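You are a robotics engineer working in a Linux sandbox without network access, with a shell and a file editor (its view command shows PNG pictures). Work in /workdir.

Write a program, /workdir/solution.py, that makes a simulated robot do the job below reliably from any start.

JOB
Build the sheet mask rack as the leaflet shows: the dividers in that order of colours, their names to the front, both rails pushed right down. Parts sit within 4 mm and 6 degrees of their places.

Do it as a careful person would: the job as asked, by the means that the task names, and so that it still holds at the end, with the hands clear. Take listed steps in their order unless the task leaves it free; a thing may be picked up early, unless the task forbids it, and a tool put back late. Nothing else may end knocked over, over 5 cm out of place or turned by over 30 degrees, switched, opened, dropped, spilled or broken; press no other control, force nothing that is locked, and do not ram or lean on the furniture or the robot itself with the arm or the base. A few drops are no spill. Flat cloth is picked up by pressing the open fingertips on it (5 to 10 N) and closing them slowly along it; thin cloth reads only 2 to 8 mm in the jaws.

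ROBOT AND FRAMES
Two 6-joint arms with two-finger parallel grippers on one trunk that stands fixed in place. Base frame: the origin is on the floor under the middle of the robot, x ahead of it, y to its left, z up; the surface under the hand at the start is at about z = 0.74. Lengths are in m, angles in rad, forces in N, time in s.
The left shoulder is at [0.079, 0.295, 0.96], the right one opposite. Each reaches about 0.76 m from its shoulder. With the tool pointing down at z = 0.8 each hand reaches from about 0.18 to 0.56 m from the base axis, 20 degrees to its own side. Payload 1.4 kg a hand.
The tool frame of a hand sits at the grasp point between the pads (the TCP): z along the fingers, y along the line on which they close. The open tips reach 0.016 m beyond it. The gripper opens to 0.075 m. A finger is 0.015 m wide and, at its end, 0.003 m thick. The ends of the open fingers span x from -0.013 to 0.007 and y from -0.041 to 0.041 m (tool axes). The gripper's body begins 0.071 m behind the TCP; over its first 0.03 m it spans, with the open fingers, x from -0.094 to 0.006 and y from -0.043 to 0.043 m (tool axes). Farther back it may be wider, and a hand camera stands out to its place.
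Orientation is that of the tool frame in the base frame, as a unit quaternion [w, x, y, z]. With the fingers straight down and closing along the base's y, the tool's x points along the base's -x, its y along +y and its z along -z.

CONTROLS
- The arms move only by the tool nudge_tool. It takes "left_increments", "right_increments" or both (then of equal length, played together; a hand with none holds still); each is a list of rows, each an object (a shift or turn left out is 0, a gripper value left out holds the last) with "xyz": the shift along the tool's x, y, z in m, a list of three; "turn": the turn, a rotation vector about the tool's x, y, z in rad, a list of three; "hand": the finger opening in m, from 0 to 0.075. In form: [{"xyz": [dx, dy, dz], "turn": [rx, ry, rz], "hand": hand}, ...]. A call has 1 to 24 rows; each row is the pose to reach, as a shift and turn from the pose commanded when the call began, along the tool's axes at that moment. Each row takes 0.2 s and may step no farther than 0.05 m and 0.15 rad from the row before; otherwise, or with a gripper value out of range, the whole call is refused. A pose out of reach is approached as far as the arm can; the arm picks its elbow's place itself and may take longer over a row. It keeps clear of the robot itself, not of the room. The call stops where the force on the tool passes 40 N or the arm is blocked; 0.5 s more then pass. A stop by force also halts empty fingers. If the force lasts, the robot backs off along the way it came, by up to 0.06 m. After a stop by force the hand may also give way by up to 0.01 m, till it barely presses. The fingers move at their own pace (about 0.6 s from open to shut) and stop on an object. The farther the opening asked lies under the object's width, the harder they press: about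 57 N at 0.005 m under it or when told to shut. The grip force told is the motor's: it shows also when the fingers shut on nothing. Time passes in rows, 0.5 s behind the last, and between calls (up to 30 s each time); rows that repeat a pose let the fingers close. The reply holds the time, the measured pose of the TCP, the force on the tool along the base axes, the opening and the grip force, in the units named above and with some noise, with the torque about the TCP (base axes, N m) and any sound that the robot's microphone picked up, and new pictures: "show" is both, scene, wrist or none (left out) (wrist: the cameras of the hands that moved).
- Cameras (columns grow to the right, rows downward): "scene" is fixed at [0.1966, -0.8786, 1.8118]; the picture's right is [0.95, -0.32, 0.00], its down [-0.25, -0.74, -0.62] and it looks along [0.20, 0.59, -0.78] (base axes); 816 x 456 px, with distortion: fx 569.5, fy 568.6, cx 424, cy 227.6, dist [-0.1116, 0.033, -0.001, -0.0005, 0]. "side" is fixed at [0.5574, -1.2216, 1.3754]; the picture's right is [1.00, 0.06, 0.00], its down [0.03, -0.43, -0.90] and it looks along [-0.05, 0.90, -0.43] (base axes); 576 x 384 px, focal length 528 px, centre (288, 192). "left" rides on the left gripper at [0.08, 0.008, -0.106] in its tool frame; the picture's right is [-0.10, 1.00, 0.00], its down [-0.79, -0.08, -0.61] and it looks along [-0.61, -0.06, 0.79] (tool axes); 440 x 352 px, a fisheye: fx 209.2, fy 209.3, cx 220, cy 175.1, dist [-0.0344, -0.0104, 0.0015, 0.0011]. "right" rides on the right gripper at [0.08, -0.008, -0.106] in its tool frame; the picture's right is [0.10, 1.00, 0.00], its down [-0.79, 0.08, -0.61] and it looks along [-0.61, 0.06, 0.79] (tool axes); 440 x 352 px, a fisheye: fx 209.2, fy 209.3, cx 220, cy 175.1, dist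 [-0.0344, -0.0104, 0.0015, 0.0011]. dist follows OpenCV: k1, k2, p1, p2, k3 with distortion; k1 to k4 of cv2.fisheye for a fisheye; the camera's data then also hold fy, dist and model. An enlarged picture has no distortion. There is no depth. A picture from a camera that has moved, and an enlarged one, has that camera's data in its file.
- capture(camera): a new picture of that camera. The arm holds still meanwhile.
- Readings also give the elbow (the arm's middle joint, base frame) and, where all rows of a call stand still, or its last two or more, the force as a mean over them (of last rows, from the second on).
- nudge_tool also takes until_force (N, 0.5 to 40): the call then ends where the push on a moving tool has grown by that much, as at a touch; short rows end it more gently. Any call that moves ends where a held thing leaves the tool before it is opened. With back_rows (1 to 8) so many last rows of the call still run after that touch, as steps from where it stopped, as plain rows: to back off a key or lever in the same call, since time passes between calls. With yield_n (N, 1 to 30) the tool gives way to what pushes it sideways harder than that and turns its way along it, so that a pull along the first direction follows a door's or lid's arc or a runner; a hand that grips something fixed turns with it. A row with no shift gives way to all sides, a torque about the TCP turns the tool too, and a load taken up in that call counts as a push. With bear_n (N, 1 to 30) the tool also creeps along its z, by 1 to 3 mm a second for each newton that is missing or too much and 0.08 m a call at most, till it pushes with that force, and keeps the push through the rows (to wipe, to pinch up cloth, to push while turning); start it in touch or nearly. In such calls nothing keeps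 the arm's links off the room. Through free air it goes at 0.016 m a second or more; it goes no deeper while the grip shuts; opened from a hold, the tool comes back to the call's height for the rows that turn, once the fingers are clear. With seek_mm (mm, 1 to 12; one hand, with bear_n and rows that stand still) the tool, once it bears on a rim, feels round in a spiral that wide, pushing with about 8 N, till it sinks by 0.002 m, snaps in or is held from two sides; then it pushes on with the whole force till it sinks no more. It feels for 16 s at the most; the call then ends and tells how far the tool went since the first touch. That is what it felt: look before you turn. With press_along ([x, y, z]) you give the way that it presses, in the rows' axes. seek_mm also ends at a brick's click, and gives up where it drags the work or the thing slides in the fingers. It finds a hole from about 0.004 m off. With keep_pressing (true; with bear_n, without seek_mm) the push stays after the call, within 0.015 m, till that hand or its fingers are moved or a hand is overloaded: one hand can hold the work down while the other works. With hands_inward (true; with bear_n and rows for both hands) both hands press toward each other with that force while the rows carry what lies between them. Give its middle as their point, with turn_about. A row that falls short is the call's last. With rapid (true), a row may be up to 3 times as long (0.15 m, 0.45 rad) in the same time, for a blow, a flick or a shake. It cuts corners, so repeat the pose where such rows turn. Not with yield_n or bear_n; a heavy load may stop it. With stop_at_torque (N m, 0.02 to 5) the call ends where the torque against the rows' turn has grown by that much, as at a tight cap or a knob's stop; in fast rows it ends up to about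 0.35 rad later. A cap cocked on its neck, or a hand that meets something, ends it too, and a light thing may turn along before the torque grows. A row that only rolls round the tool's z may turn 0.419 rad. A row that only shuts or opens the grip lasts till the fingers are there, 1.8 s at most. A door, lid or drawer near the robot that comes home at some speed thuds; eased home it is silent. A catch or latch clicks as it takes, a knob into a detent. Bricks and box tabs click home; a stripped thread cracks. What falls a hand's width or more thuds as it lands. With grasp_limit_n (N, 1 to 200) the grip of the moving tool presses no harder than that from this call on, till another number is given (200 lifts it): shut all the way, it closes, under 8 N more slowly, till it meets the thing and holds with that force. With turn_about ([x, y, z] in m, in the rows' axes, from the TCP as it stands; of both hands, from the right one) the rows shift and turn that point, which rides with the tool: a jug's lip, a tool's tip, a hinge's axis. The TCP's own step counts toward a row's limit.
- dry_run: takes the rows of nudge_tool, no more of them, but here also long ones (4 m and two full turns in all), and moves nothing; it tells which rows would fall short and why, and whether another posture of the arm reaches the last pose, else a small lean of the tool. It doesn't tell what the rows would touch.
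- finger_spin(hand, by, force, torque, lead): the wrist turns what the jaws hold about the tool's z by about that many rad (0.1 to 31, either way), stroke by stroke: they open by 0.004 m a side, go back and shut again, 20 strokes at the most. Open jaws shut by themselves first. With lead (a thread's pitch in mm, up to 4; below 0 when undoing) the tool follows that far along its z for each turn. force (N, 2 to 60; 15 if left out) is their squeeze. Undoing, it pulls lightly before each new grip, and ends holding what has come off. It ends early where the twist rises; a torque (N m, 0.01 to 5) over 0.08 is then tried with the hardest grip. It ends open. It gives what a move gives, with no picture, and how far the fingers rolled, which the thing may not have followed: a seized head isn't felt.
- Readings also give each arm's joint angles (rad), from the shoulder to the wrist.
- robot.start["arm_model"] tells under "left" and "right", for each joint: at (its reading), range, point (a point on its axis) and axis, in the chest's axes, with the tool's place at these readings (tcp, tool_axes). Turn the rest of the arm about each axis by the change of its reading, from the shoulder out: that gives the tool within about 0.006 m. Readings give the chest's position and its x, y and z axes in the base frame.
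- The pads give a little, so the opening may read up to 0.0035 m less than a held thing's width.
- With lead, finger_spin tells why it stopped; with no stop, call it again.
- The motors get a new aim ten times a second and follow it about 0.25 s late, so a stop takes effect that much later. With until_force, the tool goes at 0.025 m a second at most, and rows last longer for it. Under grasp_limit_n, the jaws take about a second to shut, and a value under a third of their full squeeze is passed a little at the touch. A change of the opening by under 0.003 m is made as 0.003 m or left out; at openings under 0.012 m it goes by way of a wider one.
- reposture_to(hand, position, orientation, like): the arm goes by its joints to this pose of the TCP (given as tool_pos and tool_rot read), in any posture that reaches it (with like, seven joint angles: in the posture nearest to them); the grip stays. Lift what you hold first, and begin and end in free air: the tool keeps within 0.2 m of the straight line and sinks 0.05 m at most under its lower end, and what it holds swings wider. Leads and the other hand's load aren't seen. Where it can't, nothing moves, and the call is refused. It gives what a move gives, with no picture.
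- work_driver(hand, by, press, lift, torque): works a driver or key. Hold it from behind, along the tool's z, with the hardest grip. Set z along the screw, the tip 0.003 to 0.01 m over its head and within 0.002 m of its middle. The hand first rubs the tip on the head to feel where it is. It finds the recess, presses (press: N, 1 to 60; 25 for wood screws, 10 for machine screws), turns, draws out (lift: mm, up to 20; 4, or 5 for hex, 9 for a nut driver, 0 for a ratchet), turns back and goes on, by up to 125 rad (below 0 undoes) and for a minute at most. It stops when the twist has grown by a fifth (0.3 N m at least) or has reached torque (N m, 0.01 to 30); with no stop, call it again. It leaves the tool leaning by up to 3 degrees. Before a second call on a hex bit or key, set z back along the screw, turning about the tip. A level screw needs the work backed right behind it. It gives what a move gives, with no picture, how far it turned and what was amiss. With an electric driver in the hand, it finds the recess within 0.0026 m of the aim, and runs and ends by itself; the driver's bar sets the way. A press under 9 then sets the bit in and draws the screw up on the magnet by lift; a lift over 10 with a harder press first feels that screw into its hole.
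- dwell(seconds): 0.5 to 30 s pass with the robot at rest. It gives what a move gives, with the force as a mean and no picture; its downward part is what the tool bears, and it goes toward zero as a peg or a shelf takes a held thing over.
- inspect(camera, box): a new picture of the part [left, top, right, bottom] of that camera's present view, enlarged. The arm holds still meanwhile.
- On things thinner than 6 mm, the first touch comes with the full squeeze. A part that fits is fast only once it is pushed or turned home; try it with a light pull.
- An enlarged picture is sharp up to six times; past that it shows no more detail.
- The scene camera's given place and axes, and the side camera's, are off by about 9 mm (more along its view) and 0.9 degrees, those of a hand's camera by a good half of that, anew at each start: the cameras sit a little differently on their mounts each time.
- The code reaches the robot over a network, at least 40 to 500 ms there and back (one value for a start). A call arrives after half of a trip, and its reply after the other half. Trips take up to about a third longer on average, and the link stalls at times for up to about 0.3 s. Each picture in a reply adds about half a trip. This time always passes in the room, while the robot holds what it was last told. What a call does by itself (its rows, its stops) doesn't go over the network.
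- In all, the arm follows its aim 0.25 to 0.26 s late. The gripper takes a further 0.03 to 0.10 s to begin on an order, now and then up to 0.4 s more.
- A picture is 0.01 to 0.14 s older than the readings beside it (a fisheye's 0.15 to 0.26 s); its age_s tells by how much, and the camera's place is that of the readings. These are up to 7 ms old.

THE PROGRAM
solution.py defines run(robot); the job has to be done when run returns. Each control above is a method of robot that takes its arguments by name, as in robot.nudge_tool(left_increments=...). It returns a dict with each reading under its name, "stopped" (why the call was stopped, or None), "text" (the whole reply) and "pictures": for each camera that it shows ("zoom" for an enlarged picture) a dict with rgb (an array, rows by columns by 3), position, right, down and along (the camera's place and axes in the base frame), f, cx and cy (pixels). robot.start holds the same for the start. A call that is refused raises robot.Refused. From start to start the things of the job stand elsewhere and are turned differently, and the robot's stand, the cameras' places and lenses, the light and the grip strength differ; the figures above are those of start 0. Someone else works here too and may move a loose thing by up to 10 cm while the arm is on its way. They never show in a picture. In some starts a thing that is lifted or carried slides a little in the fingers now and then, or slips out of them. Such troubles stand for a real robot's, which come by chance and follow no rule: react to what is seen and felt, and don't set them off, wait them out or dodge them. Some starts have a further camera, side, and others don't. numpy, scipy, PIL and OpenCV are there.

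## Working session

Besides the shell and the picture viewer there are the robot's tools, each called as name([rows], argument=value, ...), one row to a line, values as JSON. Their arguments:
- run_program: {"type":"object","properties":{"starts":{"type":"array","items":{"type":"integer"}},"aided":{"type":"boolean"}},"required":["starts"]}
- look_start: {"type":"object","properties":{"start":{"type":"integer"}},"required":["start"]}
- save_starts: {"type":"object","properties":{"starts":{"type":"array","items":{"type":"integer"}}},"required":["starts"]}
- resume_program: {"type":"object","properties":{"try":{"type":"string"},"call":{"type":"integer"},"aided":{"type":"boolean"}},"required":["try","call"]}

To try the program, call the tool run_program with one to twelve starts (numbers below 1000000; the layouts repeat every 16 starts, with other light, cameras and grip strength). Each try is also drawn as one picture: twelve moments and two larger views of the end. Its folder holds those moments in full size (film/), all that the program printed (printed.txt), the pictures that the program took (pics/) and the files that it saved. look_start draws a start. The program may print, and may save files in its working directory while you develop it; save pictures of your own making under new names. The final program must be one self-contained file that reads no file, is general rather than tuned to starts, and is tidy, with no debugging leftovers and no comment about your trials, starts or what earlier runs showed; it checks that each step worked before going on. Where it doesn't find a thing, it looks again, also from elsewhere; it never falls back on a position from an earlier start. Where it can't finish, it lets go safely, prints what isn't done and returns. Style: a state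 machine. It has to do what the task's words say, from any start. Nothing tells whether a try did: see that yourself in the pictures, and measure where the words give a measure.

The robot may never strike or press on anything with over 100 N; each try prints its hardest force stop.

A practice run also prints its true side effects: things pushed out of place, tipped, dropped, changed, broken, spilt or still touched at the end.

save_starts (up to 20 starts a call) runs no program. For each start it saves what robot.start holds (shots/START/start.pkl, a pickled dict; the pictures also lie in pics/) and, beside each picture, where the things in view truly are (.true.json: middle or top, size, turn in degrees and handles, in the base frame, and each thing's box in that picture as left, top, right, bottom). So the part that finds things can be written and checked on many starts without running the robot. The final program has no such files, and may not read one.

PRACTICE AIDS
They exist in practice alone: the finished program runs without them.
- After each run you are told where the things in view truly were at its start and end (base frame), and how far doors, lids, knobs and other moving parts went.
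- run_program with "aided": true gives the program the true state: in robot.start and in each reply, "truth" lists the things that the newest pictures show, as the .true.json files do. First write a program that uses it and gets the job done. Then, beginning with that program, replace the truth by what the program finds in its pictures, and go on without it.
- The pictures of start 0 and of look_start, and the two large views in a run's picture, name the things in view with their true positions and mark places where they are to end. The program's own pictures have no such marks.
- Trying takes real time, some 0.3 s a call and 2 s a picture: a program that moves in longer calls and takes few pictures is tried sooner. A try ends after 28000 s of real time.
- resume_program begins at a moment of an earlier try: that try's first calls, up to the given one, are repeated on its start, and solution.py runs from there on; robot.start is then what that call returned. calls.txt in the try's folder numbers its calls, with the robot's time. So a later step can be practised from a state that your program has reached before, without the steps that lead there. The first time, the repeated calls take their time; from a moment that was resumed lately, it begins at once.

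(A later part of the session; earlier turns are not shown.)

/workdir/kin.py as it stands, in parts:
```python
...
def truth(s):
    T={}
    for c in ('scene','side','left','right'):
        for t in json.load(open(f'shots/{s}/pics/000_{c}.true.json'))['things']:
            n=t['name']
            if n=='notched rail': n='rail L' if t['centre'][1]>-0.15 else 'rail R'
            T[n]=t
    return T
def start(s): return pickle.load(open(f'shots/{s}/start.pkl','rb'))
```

```bash
cd /workdir; ls; ls exp runs; cat exp/lib0.py
```

```text
exp
ik2.py
kin.py
mont.py
pics
pj.py
reach.py
reach2.py
runs
shots
solution.py
start0
t1.py
t2.py
ut.py
v
vz.py
exp:
e1.py
e2.py
e3.py
e4.py
lib0.py

runs:
002_start0
003_start0
004_start0
005_start0
006_start1
006_start10
006_start11
006_start2
006_start3
006_start4
006_start5
006_start9
import numpy as np, cv2, pickle, time, os
from scipy.spatial.transform import Rotation as Rot
np.set_printoptions(precision=4,suppress=True,linewidth=200)
UP=np.array([0,0,1.])
def q2R(q): return Rot.from_quat([q[1],q[2],q[3],q[0]]).as_matrix()
def rv(R): return Rot.from_matrix(R).as_rotvec()
def ex(v): return Rot.from_rotvec(v).as_matrix()
def toolR(yaw,lean):
    x=np.array([np.cos(yaw),np.sin(yaw),0]); z=-UP
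    c,s=np.cos(lean),np.sin(lean); x,z=c*x+s*z,c*z-s*x
    return np.c_[x,np.cross(z,x),z]
class H:
    def __init__(s,robot,side,log):
        s.r=robot;s.side=side;s.last=robot.start;s.log=log
        s.cp,s.cR=s.pose()
    def pose(s): return np.array(s.last[s.side+'_tool_pos']),q2R(s.last[s.side+'_tool_rot'])
    def rows(s,rows,tag='',**kw):
        r=s.r.nudge_tool(**{s.side+'_increments':rows},**kw); s.last=r
        e=rows[-1]; s.cp=s.cp+s.cR@np.array(e.get('xyz',[0,0,0])); s.cR=s.cR@ex(e.get('turn',[0,0,0]))
        p,R=s.pose()
        far=[v for k,v in r.items() if 'out of reach' in k]
        if far: print('FAR',far)
        if far or r['stopped']: s.cp,s.cR=p.copy(),R.copy()
        print(tag,s.side,'t',r['t'],'p',p,'err mm',np.round((p-s.cp)*1e3,1),'deg',np.round(np.degrees(rv(R@s.cR.T)),1),'F',r[s.side+'_force'],'w',r[s.side+'_grip_width'],r['stopped'])
        s.log.append(dict(tag=tag,side=s.side,cp=s.cp.copy(),cR=s.cR.copy(),r={k:v for k,v in r.items() if k!='pictures'},pics=r.get('pictures')))
        return r
    def go(s,p,R=None,hand=None,step=0.03,tag='',hold=0,**kw):
        R=s.cR if R is None else R
        d=s.cR.T@(np.array(p)-s.cp); w=rv(s.cR.T@R)
        n=max(1,int(np.ceil(max(np.linalg.norm(d)/step,np.linalg.norm(w)/0.13))))
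        rows=[{'xyz':list(d*(i+1)/n),'turn':list(w*(i+1)/n)} for i in range(n)]
        rows+=[dict(rows[-1]) for _ in range(hold)]
        if hand is not None: rows[0]['hand']=hand
        return s.rows(rows,tag,**kw)
    def pic(s,box=None,tag='',cam=None):
        cam=cam or s.side
        r=s.r.capture(camera=cam) if box is None else s.r.inspect(camera=cam,box=[int(b) for b in box])
        s.log.append(dict(tag=tag,side=s.side,cam=cam,box=box,last={k:v for k,v in s.last.items() if k!='pictures'},r={k:v for k,v in r.items() if k!='pictures'},pics=r.get('pictures')))
        return list(r['pictures'].values())[0]
def save(log): pickle.dump(log,open('log.pkl','wb'))

def aim(p,pt,half):
    R=np.c_[p['right'],p['down'],p['along']]; v=R.T@(np.array(pt)-p['position'])
    th=np.arctan2(np.hypot(v[0],v[1]),v[2]); uv=v[:2]/np.hypot(v[0],v[1])*th*(1-0.0344*th*th)*209.2+[220,175]
    return [max(0,uv[0]-half),max(0,uv[1]-half),min(439,uv[0]+half),min(351,uv[1]+half)]
```

```bash
cd /workdir; cat kin.py ik2.py ut.py pj.py mont.py; cat exp/e4.py
```

```text
import numpy as np, pickle, json
from scipy.spatial.transform import Rotation as Rot
from scipy.optimize import least_squares
np.set_printoptions(precision=4,suppress=True,linewidth=160)
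def rodr(v):
    a=np.linalg.norm(v)
    if a<1e-12: return np.eye(3)
    k=v/a;K=np.array([[0,-k[2],k[1]],[k[2],0,-k[0]],[-k[1],k[0],0]])
    return np.eye(3)+np.sin(a)*K+(1-np.cos(a))*K@K
class Arm:
    def __init__(s,st,side):
        m=st['arm_model'][side]; s.idx=[0,1,3,4,5,6]
        C=np.array(st['chest axes']).T; c=np.array(st['chest position'])
        s.q0=np.array(m['at'])[s.idx]; s.rng=np.array(m['range'])[s.idx]
        s.P=np.array(m['point'])[s.idx]@C.T+c; s.A=np.array(m['axis'])[s.idx]@C.T
        s.A/=np.linalg.norm(s.A,axis=1)[:,None]
        s.p0=C@np.array(m['tcp'])+c; s.R0=C@np.array(m['tool_axes']).T
    def fk(s,q,full=False):
        R=np.eye(3);t=np.zeros(3);P=[];A=[]
        for i in range(6):
            P.append(R@s.P[i]+t);A.append(R@s.A[i])
            Ri=rodr(s.A[i]*(q[i]-s.q0[i])); t=R@(s.P[i]-Ri@s.P[i])+t; R=R@Ri
        p=R@s.p0+t; Rt=R@s.R0
        return (p,Rt,np.array(P),np.array(A)) if full else (p,Rt)
    def ik(s,p,R,q=None,n=60):
        q=(s.q0 if q is None else q).copy()
        for _ in range(n):
            pc,Rc,P,A=s.fk(q,True)
            e=np.r_[p-pc,0.2*Rot.from_matrix(R@Rc.T).as_rotvec()]
            if np.linalg.norm(e)<1e-5: break
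            J=np.vstack([np.cross(A,pc-P).T,0.2*A.T])
            d=np.linalg.solve(J.T@J+2e-4*np.eye(6),J.T@e); d*=min(1,0.4/np.abs(d).max())
            q=np.clip(q+d,s.rng[:,0],s.rng[:,1])
        return q,np.linalg.norm(e)
def truth(s):
    T={}
    for c in ('scene','side','left','right'):
        for t in json.load(open(f'shots/{s}/pics/000_{c}.true.json'))['things']:
            n=t['name']
            if n=='notched rail': n='rail L' if t['centre'][1]>-0.15 else 'rail R'
            T[n]=t
    return T
def start(s): return pickle.load(open(f'shots/{s}/start.pkl','rb'))
from kin import *
class Arm2:
    """closed form; vectorised"""
    def __init__(s,st,side):
        a=Arm(st,side); s.a=a; s.rng=a.rng
        q=np.array([0,0,np.pi/2,0,np.pi/2,0]); p,R,P,A=a.fk(q,True)
        s.o=P[0].copy(); s.s1=np.sign(A[0][2]); s.sh=np.array([P[1][0]-P[0][0],P[1][2]])
        u=(P[2]-P[1])[[0,2]];f=(P[3]-P[2])[[0,2]]
        s.L1=np.hypot(*u);s.L2=np.hypot(*f);s.a2=np.arctan2(f[1],f[0]);s.a1=np.arctan2(u[1],u[0])
        W=np.array([P[4][0],P[4][1],P[5][2]]); s.L3=W[0]-P[3][0]; s.w=R.T@(W-p)
        s.s5=np.sign(A[4][2]);s.s6=np.sign(A[5][0])
        s.dz=W[2]-P[3][2]
    def ik(s,p,R):
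        W=p+R@s.w; d=W[...,:2]-s.o[:2]; az=np.arctan2(d[...,1],d[...,0]); r=np.hypot(d[...,0],d[...,1])
        c,sn=np.cos(az),np.sin(az); z=R[...,:,2]; x=R[...,:,0]
        zr=z[...,0]*c+z[...,1]*sn; zm=-z[...,0]*sn+z[...,1]*c; pit=np.arctan2(z[...,2],zr)
        pit=np.where(pit>np.pi/2,pit-2*np.pi,pit)
        er=r-s.L3*np.cos(pit)-s.sh[0]; ez=W[...,2]-s.L3*np.sin(pit)-s.sh[1]
        D=np.hypot(er,ez); bend=np.arccos(np.clip((D*D-s.L1**2-s.L2**2)/(2*s.L1*s.L2),-1,1))
        up=np.arctan2(ez,er)+np.arctan2(s.L2*np.sin(bend),s.L1+s.L2*np.cos(bend))
        q2=s.a1-up; q3=np.pi/2+bend-(s.a1-s.a2); q4=-pit-q2-(q3-np.pi/2)
        q5=np.pi/2+s.s5*np.arcsin(np.clip(zm,-1,1))
        x0=np.stack([np.sin(pit)*c,np.sin(pit)*sn,-np.cos(pit)],-1)
        q6=s.s6*np.arctan2((np.cross(x0,x)*z).sum(-1),(x0*x).sum(-1))
        return np.stack([az*s.s1,q2,q3,q4,q5,q6],-1), s.L1+s.L2-D
    def margin(s,p,R):
        q,m=s.ik(p,R); j=np.minimum(q-s.rng[:,0],s.rng[:,1]-q)
        j[...,2]=s.rng[2,1]-q[...,2]
        return np.minimum(m,(j.min(-1)-0.02)*0.15)
if __name__=='__main__':
  for side in ('left','right'):
    a=Arm2(start(0),side);print(a.L1,a.L2,a.L3,a.w,a.dz,a.a1,a.a2,a.sh)
    for k in range(3):
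        q=np.array([.3,.5,1.2,.8,1.2,.7])+np.random.randn(6)*.3;p,R=a.a.fk(q);print(a.ik(p,R)[0]-q)
import numpy as np,cv2,pickle,json,glob
from scipy.spatial.transform import Rotation as Rot
from scipy.optimize import least_squares
np.set_printoptions(precision=4,suppress=True,linewidth=200)
from mont import mont
def load(run): return pickle.load(open(glob.glob(f'runs/{run}*/log.pkl')[0],'rb'))
def pic(e): return list(e['pics'].values())[0]
def camT(p):
    R=np.c_[p['right'],p['down'],p['along']];u,_,vt=np.linalg.svd(R);return u@vt,np.array(p['position'])
def K(p): return np.array([[p['f'],0,p['cx']],[0,p.get('fy',p['f']),p['cy']],[0,0,1.]])
def grid(p,box=None,s=3,out='v/a.png',step=20,gain=1):
    im=np.clip(p['rgb'][:,:,::-1]*float(gain),0,255).astype(np.uint8)
    x0,y0,x1,y1=box or (0,0,im.shape[1],im.shape[0])
    im=cv2.resize(im[y0:y1,x0:x1],None,fx=s,fy=s,interpolation=cv2.INTER_CUBIC)
    for x in range(-(-x0//step)*step,x1,step):
        X=int((x-x0+.5)*s);cv2.line(im,(X,0),(X,8),(0,255,255));cv2.putText(im,str(x),(X+2,18),0,.4,(0,255,255))
        for y in range(-(-y0//step)*step,y1,step): cv2.circle(im,(X,int((y-y0+.5)*s)),1,(0,255,255),-1)
    for y in range(-(-y0//step)*step,y1,step):
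        Y=int((y-y0+.5)*s);cv2.line(im,(0,Y),(8,Y),(0,255,255));cv2.putText(im,str(y),(10,Y+4),0,.4,(0,255,255))
    if out: cv2.imwrite(out,im)
    return im
import json,cv2,numpy as np,glob
def P(run,n):
    f=glob.glob(f'runs/{run}*/pics/{n:03d}_*.png')[0]
    p=json.load(open(f[:-4]+'.json'));p['rgb']=cv2.imread(f)[:,:,::-1].copy();return p
import sys,cv2,numpy as np
def mont(ims,out,cols=3,h=560):
    ims=[cv2.imread(i) if isinstance(i,str) else i for i in ims]
    ims=[cv2.resize(i,None,fx=h/i.shape[0],fy=h/i.shape[0],interpolation=cv2.INTER_CUBIC if h>i.shape[0] else cv2.INTER_AREA) for i in ims]
    rows=[np.hstack(ims[i:i+cols]) for i in range(0,len(ims),cols)]
    W=max(r.shape[1] for r in rows)
    cv2.imwrite(out,np.vstack([np.pad(r,((0,0),(0,W-r.shape[1]),(0,0))) for r in rows]))
if __name__=='__main__':
    import glob
    d=sys.argv[1];cols=int(sys.argv[2]);h=int(sys.argv[3])
    mont([glob.glob(f'{d}/pics/{n}*.png')[0] for n in sys.argv[4:]],'v/a.png',cols,h)
def run(robot):
    import io,contextlib
    out=[]
    with contextlib.redirect_stdout(io.StringIO()): work(robot,out)
    print('\n'.join(out))
def work(robot,out):
    log=[];R=H(robot,'right',log);L=H(robot,'left',log)
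    d=np.radians
    T={}
    def upd(r,tag,held=None):
        for t in r['truth']:
            n=t['name']+('' if 'rail' not in t['name'] else 'LR'[t['centre'][1]<-0.15])
            if n in T and n!=held and n not in gone and np.linalg.norm(np.subtract(T[n]['centre'],t['centre']))>0.008: out.append(f"{tag} t={r.get('t')} MOVED {n} {T[n]['centre']} {T[n]['yaw']} -> {t['centre']} {t['yaw']} tilt {t['tilt']}")
            T[n]=t
    gone=set();upd(robot.start,'')
    def look(A,tag,held=None): A.pic();upd(log[-1]['r'],tag,held)
    for A,sg,nm in ((L,1,'olive divider'),(R,-1,'cucumber divider'),(L,1,'blueberry divider'),(R,-1,'pomegranate divider'),(L,1,'notched railL'),(R,-1,'notched railR')):
        rail='rail' in nm
        for k in range(2):
            t=T[nm];c=np.array(t['centre']);top=t['foot_top_z'][1];a=d(t['yaw']+(0 if rail else 90));n=np.array([np.cos(a),np.sin(a),0])
            Rg=toolR(a-sg*np.pi/2,0)
            if k==0: A.go([0.36,sg*0.3,0.96],toolR(d(180-sg*45),0),hand=0.03)
            A.go([c[0],c[1],0.885],Rg);look(A,'pre '+nm)
            if np.linalg.norm(c-T[nm]['centre'])<0.005: break
        c=np.array(T[nm]['centre']);z=0.771 if rail else top-0.022
        A.go([c[0],c[1],z],Rg,until_force=12);A.go(A.cp,hand=0.0,hold=2);g=A.cp.copy();w=[A.last[A.side+'_grip_width']]
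        gone.add(nm);rel=[]
        for p in (g+[0,0,0.03],[min(g[0],0.44)+0.0*(g[0]>0),g[1],0],[0.36,sg*0.15,0.98],[0.36,sg*0.4,0.98],[0.3,sg*0.64,0.86]):
            p=np.array(p)
            if p[2]==0: A.go([g[0]-0.02,g[1],0.93]);p[2]=0.98
            A.go(p,Rg if abs(p[1])<0.6 else toolR(a-sg*np.pi/2+sg*0.9,0));w.append(A.last[A.side+'_grip_width'])
            if len(w) in (2,5):
                look(A,'carry '+nm,nm);pp,RR=A.pose();rel.append((np.round(RR.T@(T[nm]['centre']-pp)*1e3).tolist(),T[nm]['tilt']))
        out.append(f'{nm[:9]} w {np.round(np.array(w)*1e3,1).tolist()} rel {rel}')
        A.go(A.cp,hand=0.04,hold=1);A.go([0.3,sg*0.5,0.97],toolR(d(180),0))
    R.go([0.42,-0.15,0.85],toolR(d(180),d(10)));look(R,'base')
    save([{k:v for k,v in e.items() if k!='pics'} for e in log])
```

View /workdir/start0/pics/000_scene.png

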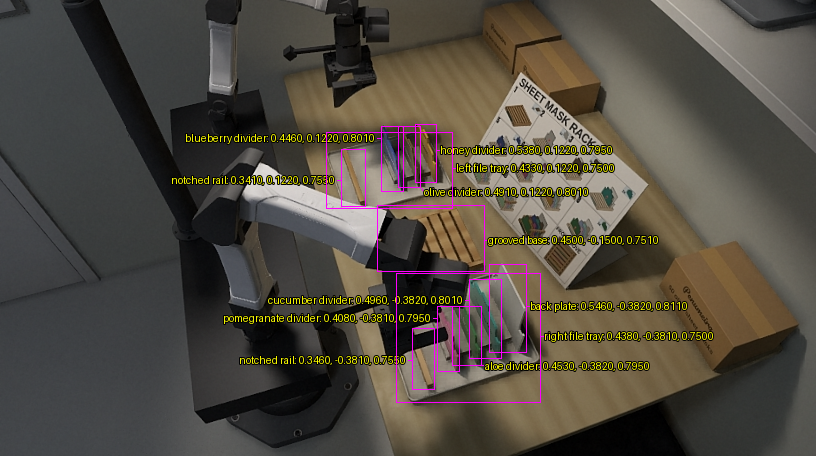

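```bash
cd /workdir; ls runs/004_start0/pics/*.png | xargs -n1 basename | tr '\n' ' '; echo; ls runs/005_start0/pics/*.png | xargs -n1 basename | tr '\n' ' '; python3 mont.py runs/004_start0 4 440 003 006 008 009 018 023 028 045 050 055 067 089; cat shots/0/pics/000_right.true.json | head -c 2500
```

```text
000_left.png 000_right.png 000_scene.png 000_side.png 002_right.png 003_zoom.png 005_right.png 006_zoom.png 008_zoom.png 009_zoom.png 017_right.png 018_zoom.png 023_zoom.png 027_left.png 028_zoom.png 029_zoom.png 030_zoom.png 032_left.png 033_zoom.png 044_right.png 045_zoom.png 050_zoom.png 054_left.png 055_zoom.png 066_right.png 067_zoom.png 072_zoom.png 076_left.png 077_zoom.png 088_right.png 089_zoom.png 093_zoom.png 097_left.png 098_zoom.png 110_right.png 111_zoom.png 115_zoom.png 119_left.png 120_zoom.png 121_zoom.png 122_zoom.png 125_left.png 126_zoom.png 127_zoom.png 
000_left.png 000_right.png 000_scene.png 000_side.png 005_right.png 006_zoom.png 008_zoom.png 013_zoom.png 017_left.png 018_zoom.png 019_zoom.png 020_zoom.png 021_zoom.png 023_left.png 024_zoom.png 035_left.png 036_zoom.png 038_left.png 039_zoom.png 056_side.png 057_scene.png {"time_s": 0.0, "things": [{"name": "grooved base", "centre": [0.45, -0.15, 0.751], "size": [0.18, 0.208, 0.023], "yaw": -90.0, "tilt": 0, "foot_top_z": [0.74, 0.763], "box": [300, 132, 384, 213]}, {"name": "back plate", "centre": [0.546, -0.382, 0.811], "size": [0.158, 0.004, 0.135], "yaw": -90.0, "tilt": 3, "foot_top_z": [0.744, 0.879], "box": [202, 208, 267, 256]}, {"name": "olive divider", "centre": [0.491, 0.122, 0.801], "size": [0.158, 0.004, 0.115], "yaw": -90.0, "tilt": 2, "foot_top_z": [0.744, 0.859], "box": [377, 186, 417, 223]}, {"name": "cucumber divider", "centre": [0.496, -0.382, 0.801], "size": [0.158, 0.004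, 0.115], "yaw": -90.0, "tilt": 2, "foot_top_z": [0.744, 0.859], "box": [204, 194, 267, 232]}, {"name": "blueberry divider", "centre": [0.446, 0.122, 0.801], "size": [0.158, 0.004, 0.115], "yaw": -90.0, "tilt": 2, "foot_top_z": [0.744, 0.859], "box": [385, 177, 427, 210]}, {"name": "pomegranate divider", "centre": [0.408, -0.381, 0.795], "size": [0.158, 0.004, 0.103], "yaw": -90.0, "tilt": 0, "foot_top_z": [0.744, 0.847], "box": [205, 152, 296, 194]}, {"name": "honey divider", "centre": [0.538, 0.122, 0.795], "size": [0.158, 0.004, 0.103], "yaw": -90.0, "tilt": 0, "foot_top_z": [0.744, 0.847], "box": [370, 196, 408, 230]}, {"name": "aloe divider", "centre": [0.453, -0.382, 0.795], "size": [0.158, 0.004, 0.103], "yaw": -90.0, "tilt": 0, "foot_top_z": [0.744, 0.847], "box": [204, 175, 267, 213]}, {"name": "notched rail", "centre": [0.341, 0.122, 0.755], "size": [0.012, 0.194, 0.023], "yaw": 0.0, "tilt": 0, "foot_top_z": [0.744, 0.767], "box": [398, 144, 431, 160]}, {"name": "notched rail", "centre": [0.346, -0.381, 0.755], "size": [0.012, 0.194, 0.023], "yaw": 0.0, "tilt": 0, "foot_top_z": [0.744, 0.767], "box": [196, 119, 308, 140]}, {"name": "left file tray", "centre": [0.433, 0.122, 0.75], "size": [0.23, 0.28, 0.02], "yaw": -90.0, "tilt": 0, "foot_top_z": [0.74, 0.76], "box": [359, 120, 435, 212]}, {"name": "right file tray", "centre": [0.438, -0.381, 0.75], "size": [0.23, 0.28, 0.02], "yaw": -90.0, "tilt": 0, "foot_top_z": [0.74, 0.76], "box": [185, 97, 320, 214]}]}
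```

View /workdir/v/a.png

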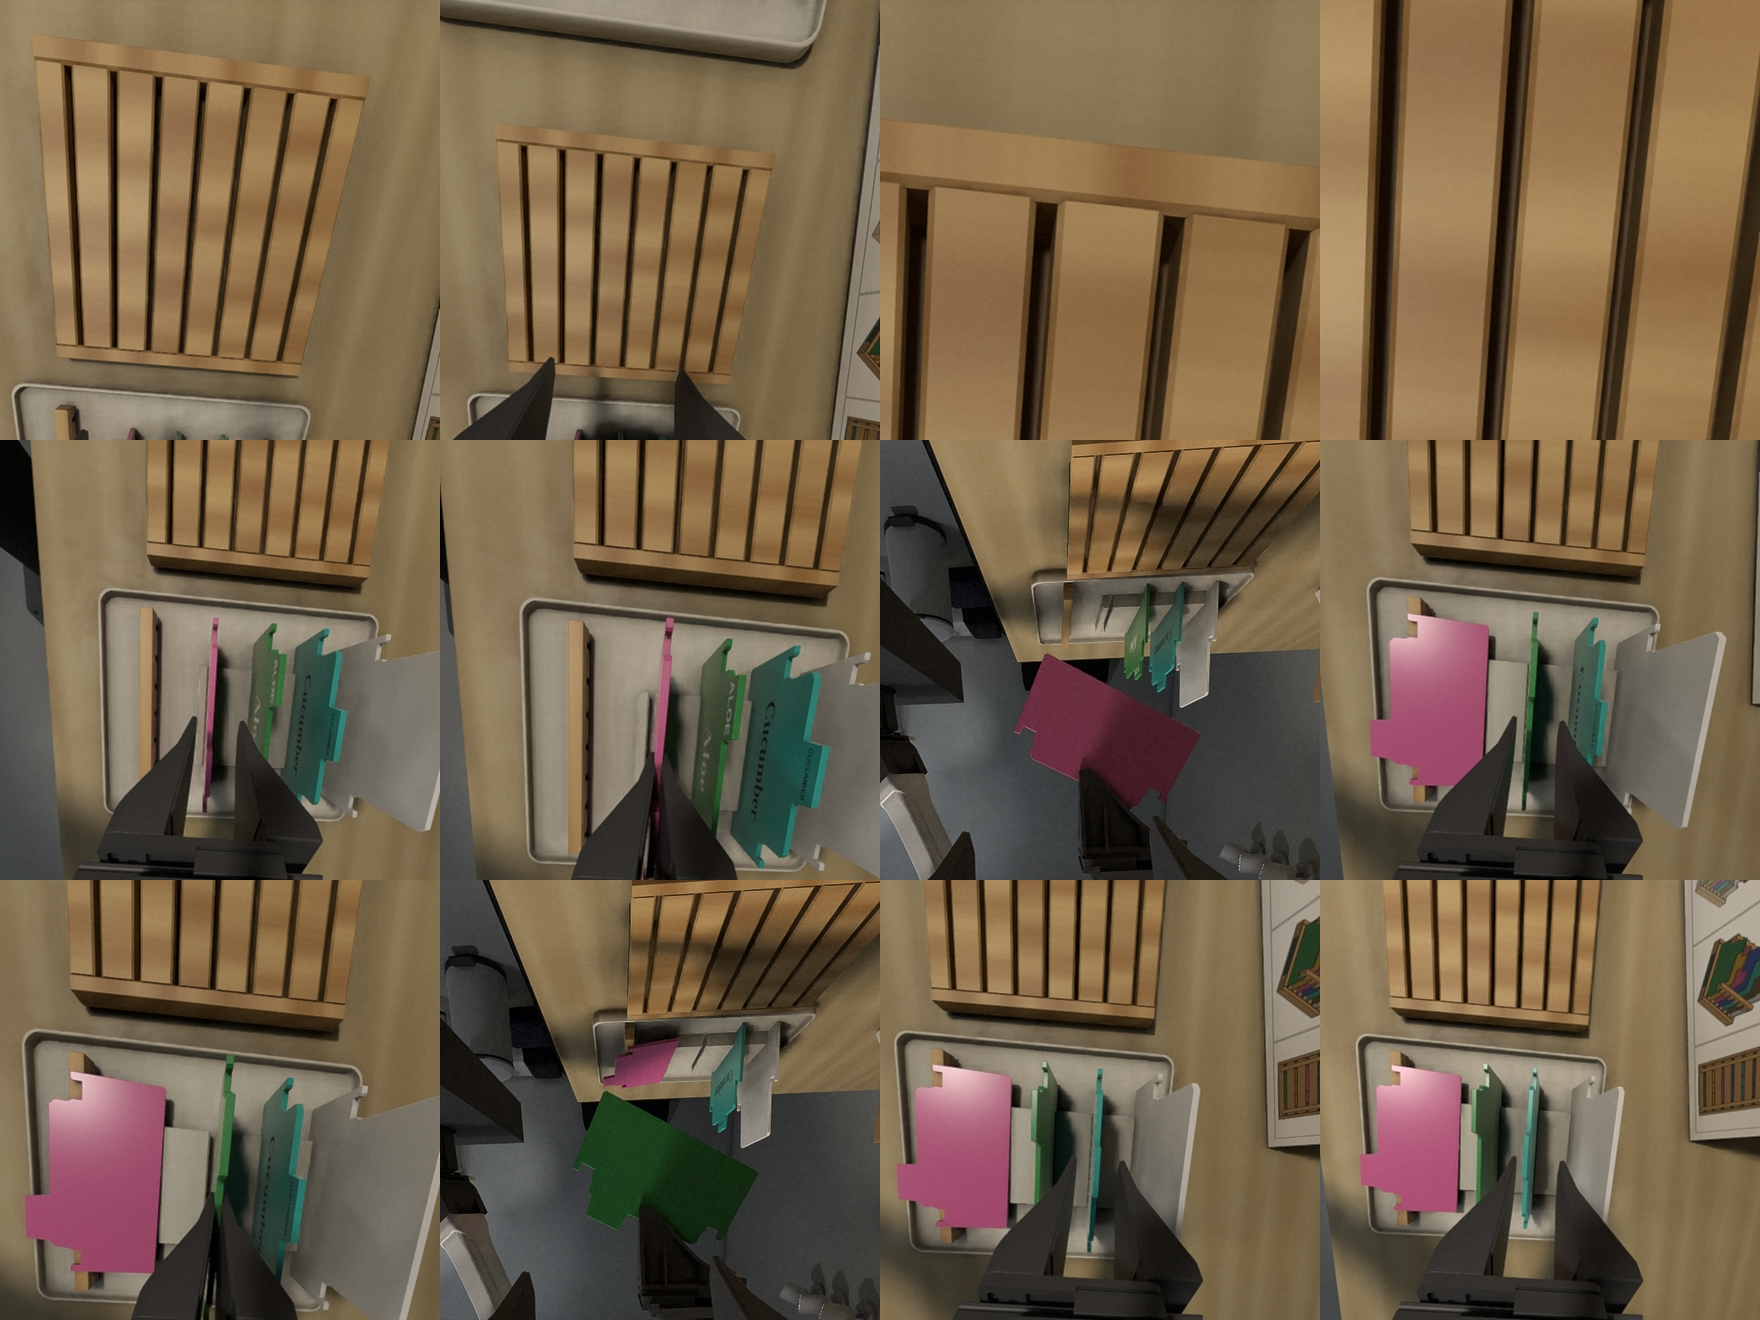

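```bash
cd /workdir; cat runs/004_start0/pics/018_zoom.json; echo; cat runs/004_start0/pics/017_right.json; echo; python3 -c "
from kin import *
for s in range(16):
    st=start(s); T=truth(s)
    print(s,st['chest position'],np.round(st['chest axes'][0],3),st['left_tool_pos'],st['right_tool_pos'],list(st['pictures']),T['grooved base']['foot_top_z'])
st=start(0);print(st.keys());print(st['arm_model']['right']);print(st['text'][:1500])
print([ (k,v['size']) for k,v in truth(3).items()])
"; python3 mont.py runs/004_start0 3 580 027 028 029 097 098 120
```

```text
{"position": [0.398, -0.3533, 1.0049], "right": [0.9944, 0.0963, 0.0423], "down": [0.0843, -0.9705, 0.2259], "along": [0.0628, -0.2211, -0.9733], "f": 243.1, "cx": 219.8, "cy": 309.0, "age_s": 0.189}
{"position": [0.398, -0.3532, 1.005], "right": [0.9944, 0.0961, 0.0426], "down": [0.0841, -0.9705, 0.226], "along": [0.0631, -0.2212, -0.9732], "f": 209.2, "cx": 220.0, "cy": 175.1, "fy": 209.3, "dist": [-0.0344, -0.0104, 0.0015, 0.0011], "model": "fisheye", "age_s": 0.176}
0 [-0.0001, 0.0001, 0.96] [ 1. -0.  0.] [0.3361, 0.2081, 0.9639] [0.2725, -0.4499, 0.9634] ['scene', 'right', 'left', 'side'] [0.74, 0.763]
1 [0.0001, 0.0001, 0.96] [ 1. -0.  0.] [0.2516, 0.4728, 1.0117] [0.2707, -0.4524, 0.988] ['scene', 'right', 'left', 'side'] [0.74, 0.763]
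2 [-0.0002, 0.0, 0.9599] [ 1. -0.  0.] [0.3171, 0.1041, 0.9641] [0.2601, -0.4589, 0.9982] ['scene', 'right', 'left', 'side'] [0.74, 0.763]
3 [-0.0, 0.0003, 0.96] [1. 0. 0.] [0.2988, 0.2604, 1.0145] [0.2958, -0.4071, 0.9635] ['scene', 'right', 'left', 'side'] [0.74, 0.763]
4 [0.0, 0.0001, 0.9601] [ 1. -0.  0.] [0.2439, 0.4807, 0.9634] [0.2747, -0.4395, 0.962] ['scene', 'right', 'left', 'side'] [0.74, 0.763]
5 [-0.0001, 0.0002, 0.9598] [1. 0. 0.] [0.3152, 0.2386, 1.0062] [0.2895, -0.4153, 0.9963] ['scene', 'right', 'left', 'side'] [0.74, 0.763]
6 [0.0001, -0.0, 0.96] [ 1. -0.  0.] [0.2802, 0.1819, 1.0123] [0.2805, -0.4317, 0.9604] ['scene', 'right', 'left', 'side'] [0.74, 0.763]
7 [-0.0, -0.0, 0.96] [ 1. -0.  0.] [0.2955, 0.1547, 1.0277] [0.2635, -0.4548, 1.0169] ['scene', 'right', 'left', 'side'] [0.74, 0.763]
8 [0.0, 0.0001, 0.96] [ 1. -0.  0.] [0.3357, 0.209, 0.9639] [0.2893, -0.4135, 0.9622] ['scene', 'right', 'left', 'side'] [0.74, 0.763]
9 [0.0, -0.0002, 0.96] [ 1. -0.  0.] [0.2877, 0.1686, 1.0116] [0.2803, -0.434, 1.0033] ['scene', 'right', 'left', 'side'] [0.74, 0.763]
10 [0.0001, -0.0001, 0.9601] [ 1. -0.  0.] [0.2892, 0.1677, 1.0031] [0.2819, -0.4283, 0.9608] ['scene', 'right', 'left', 'side'] [0.74, 0.763]
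11 [-0.0, 0.0, 0.96] [1. 0. 0.] [0.3402, 0.1998, 0.964] [0.2809, -0.4345, 0.9639] ['scene', 'right', 'left', 'side'] [0.74, 0.763]
12 [-0.0001, 0.0, 0.96] [ 1. -0.  0.] [0.256, 0.4683, 0.994] [0.2667, -0.4578, 0.9643] ['scene', 'right', 'left', 'side'] [0.74, 0.763]
13 [-0.0, -0.0002, 0.96] [ 1. -0.  0.] [0.3466, 0.1903, 0.9637] [0.2865, -0.4222, 0.9872] ['scene', 'right', 'left', 'side'] [0.74, 0.763]
14 [-0.0, 0.0, 0.9601] [ 1. -0.  0.] [0.3016, 0.1431, 0.9952] [0.2775, -0.4435, 0.984] ['scene', 'right', 'left', 'side'] [0.74, 0.763]
15 [0.0001, -0.0002, 0.9602] [ 1. -0.  0.] [0.3106, 0.1246, 0.9638] [0.2711, -0.449, 0.9636] ['scene', 'right', 'left', 'side'] [0.74, 0.763]
dict_keys(['stopped', 'text', 't', 'left_tool_pos', 'left_tool_rot', 'left_force', 'left_wrist_torque', 'left_grip_width', 'left_finger_force', 'left_joint angles', 'left_elbow', 'right_tool_pos', 'right_tool_rot', 'right_force', 'right_wrist_torque', 'right_grip_width', 'right_finger_force', 'right_joint angles', 'right_elbow', 'chest position', 'chest axes', 'pictures', 'arm_model'])
{'at': [-0.5236, 0.09355, 0.0, 1.79455, 1.24931, 1.58005, -0.52081], 'range': [[-2.58309, 3.01942], [-1.53589, 2.05949], [0.0, 0.0], [0.03491, 3.05433], [-1.53589, 1.53589], [0.03491, 3.10669], [-2.05949, 2.05949]], 'point': [[0.06, -0.3, -0.0409], [0.0773, -0.31, 0.0], [0.0773, -0.31, 0.0], [0.0987, -0.3223, 0.2628], [0.3165, -0.448, 0.2434], [0.3509, -0.4679, 0.1696], [0.3167, -0.4486, 0.1341]], 'axis': [[0.0, 0.0, 1.0], [0.4999, 0.8661, 0.0], [0.0, 0.0, 0.0], [0.4999, 0.8661, 0.0], [0.4999, 0.8661, 0.0], [-0.8661, 0.4999, -0.0041], [-0.0011, -0.01, -1.0]], 'slides': [False, False, False, False, False, False, False], 'tcp': [0.2726, -0.4497, 0.0032], 'tool_axes': [[-1.0, 0.0028, 0.001], [0.0028, 0.9999, -0.01], [-0.0011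, -0.01, -1.0]]}
t: 0.0
left_tool_pos: [0.3361, 0.2081, 0.9639]
left_tool_rot: [0.002, 0.001, 1.0, -0.003]
left_force: [-0.6, 0.8, 0.0]
left_wrist_torque: [-0.01, 0.02, -0.03]
left_grip_width: 0.075
left_finger_force: 0.1
left_joint angles: [0.278, 0.229, 0.0, 1.634, 1.274, 1.566, 0.276]
left_elbow: [0.137, 0.278, 1.217]
right_tool_pos: [0.2725, -0.4499, 0.9634]
right_tool_rot: [-0.001, 0.002, 1.0, -0.005]
right_force: [-0.8, -0.3, 0.0]
right_wrist_torque: [-0.02, 0.0, -0.01]
right_grip_width: 0.075
right_finger_force: 0.0
right_joint angles: [-0.524, 0.094, 0.0, 1.794, 1.25, 1.58, -0.52]
right_elbow: [0.0991, -0.3219, 1.2229]
chest position: [-0.0001, 0.0001, 0.96]
chest axes: [[1.0, -0.0004, 0.0], [0.0004, 1.0, 0.0], [0.0, 0.0, 1.0]]
[('grooved base', [0.18, 0.208, 0.023]), ('back plate', [0.158, 0.004, 0.135]), ('olive divider', [0.158, 0.004, 0.115]), ('cucumber divider', [0.158, 0.004, 0.115]), ('blueberry divider', [0.158, 0.004, 0.115]), ('pomegranate divider', [0.158, 0.004, 0.103]), ('honey divider', [0.158, 0.004, 0.103]), ('aloe divider', [0.158, 0.004, 0.103]), ('rail L', [0.012, 0.194, 0.023]), ('rail R', [0.012, 0.194, 0.023]), ('right file tray', [0.23, 0.28, 0.02]), ('left file tray', [0.23, 0.28, 0.02])]
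```

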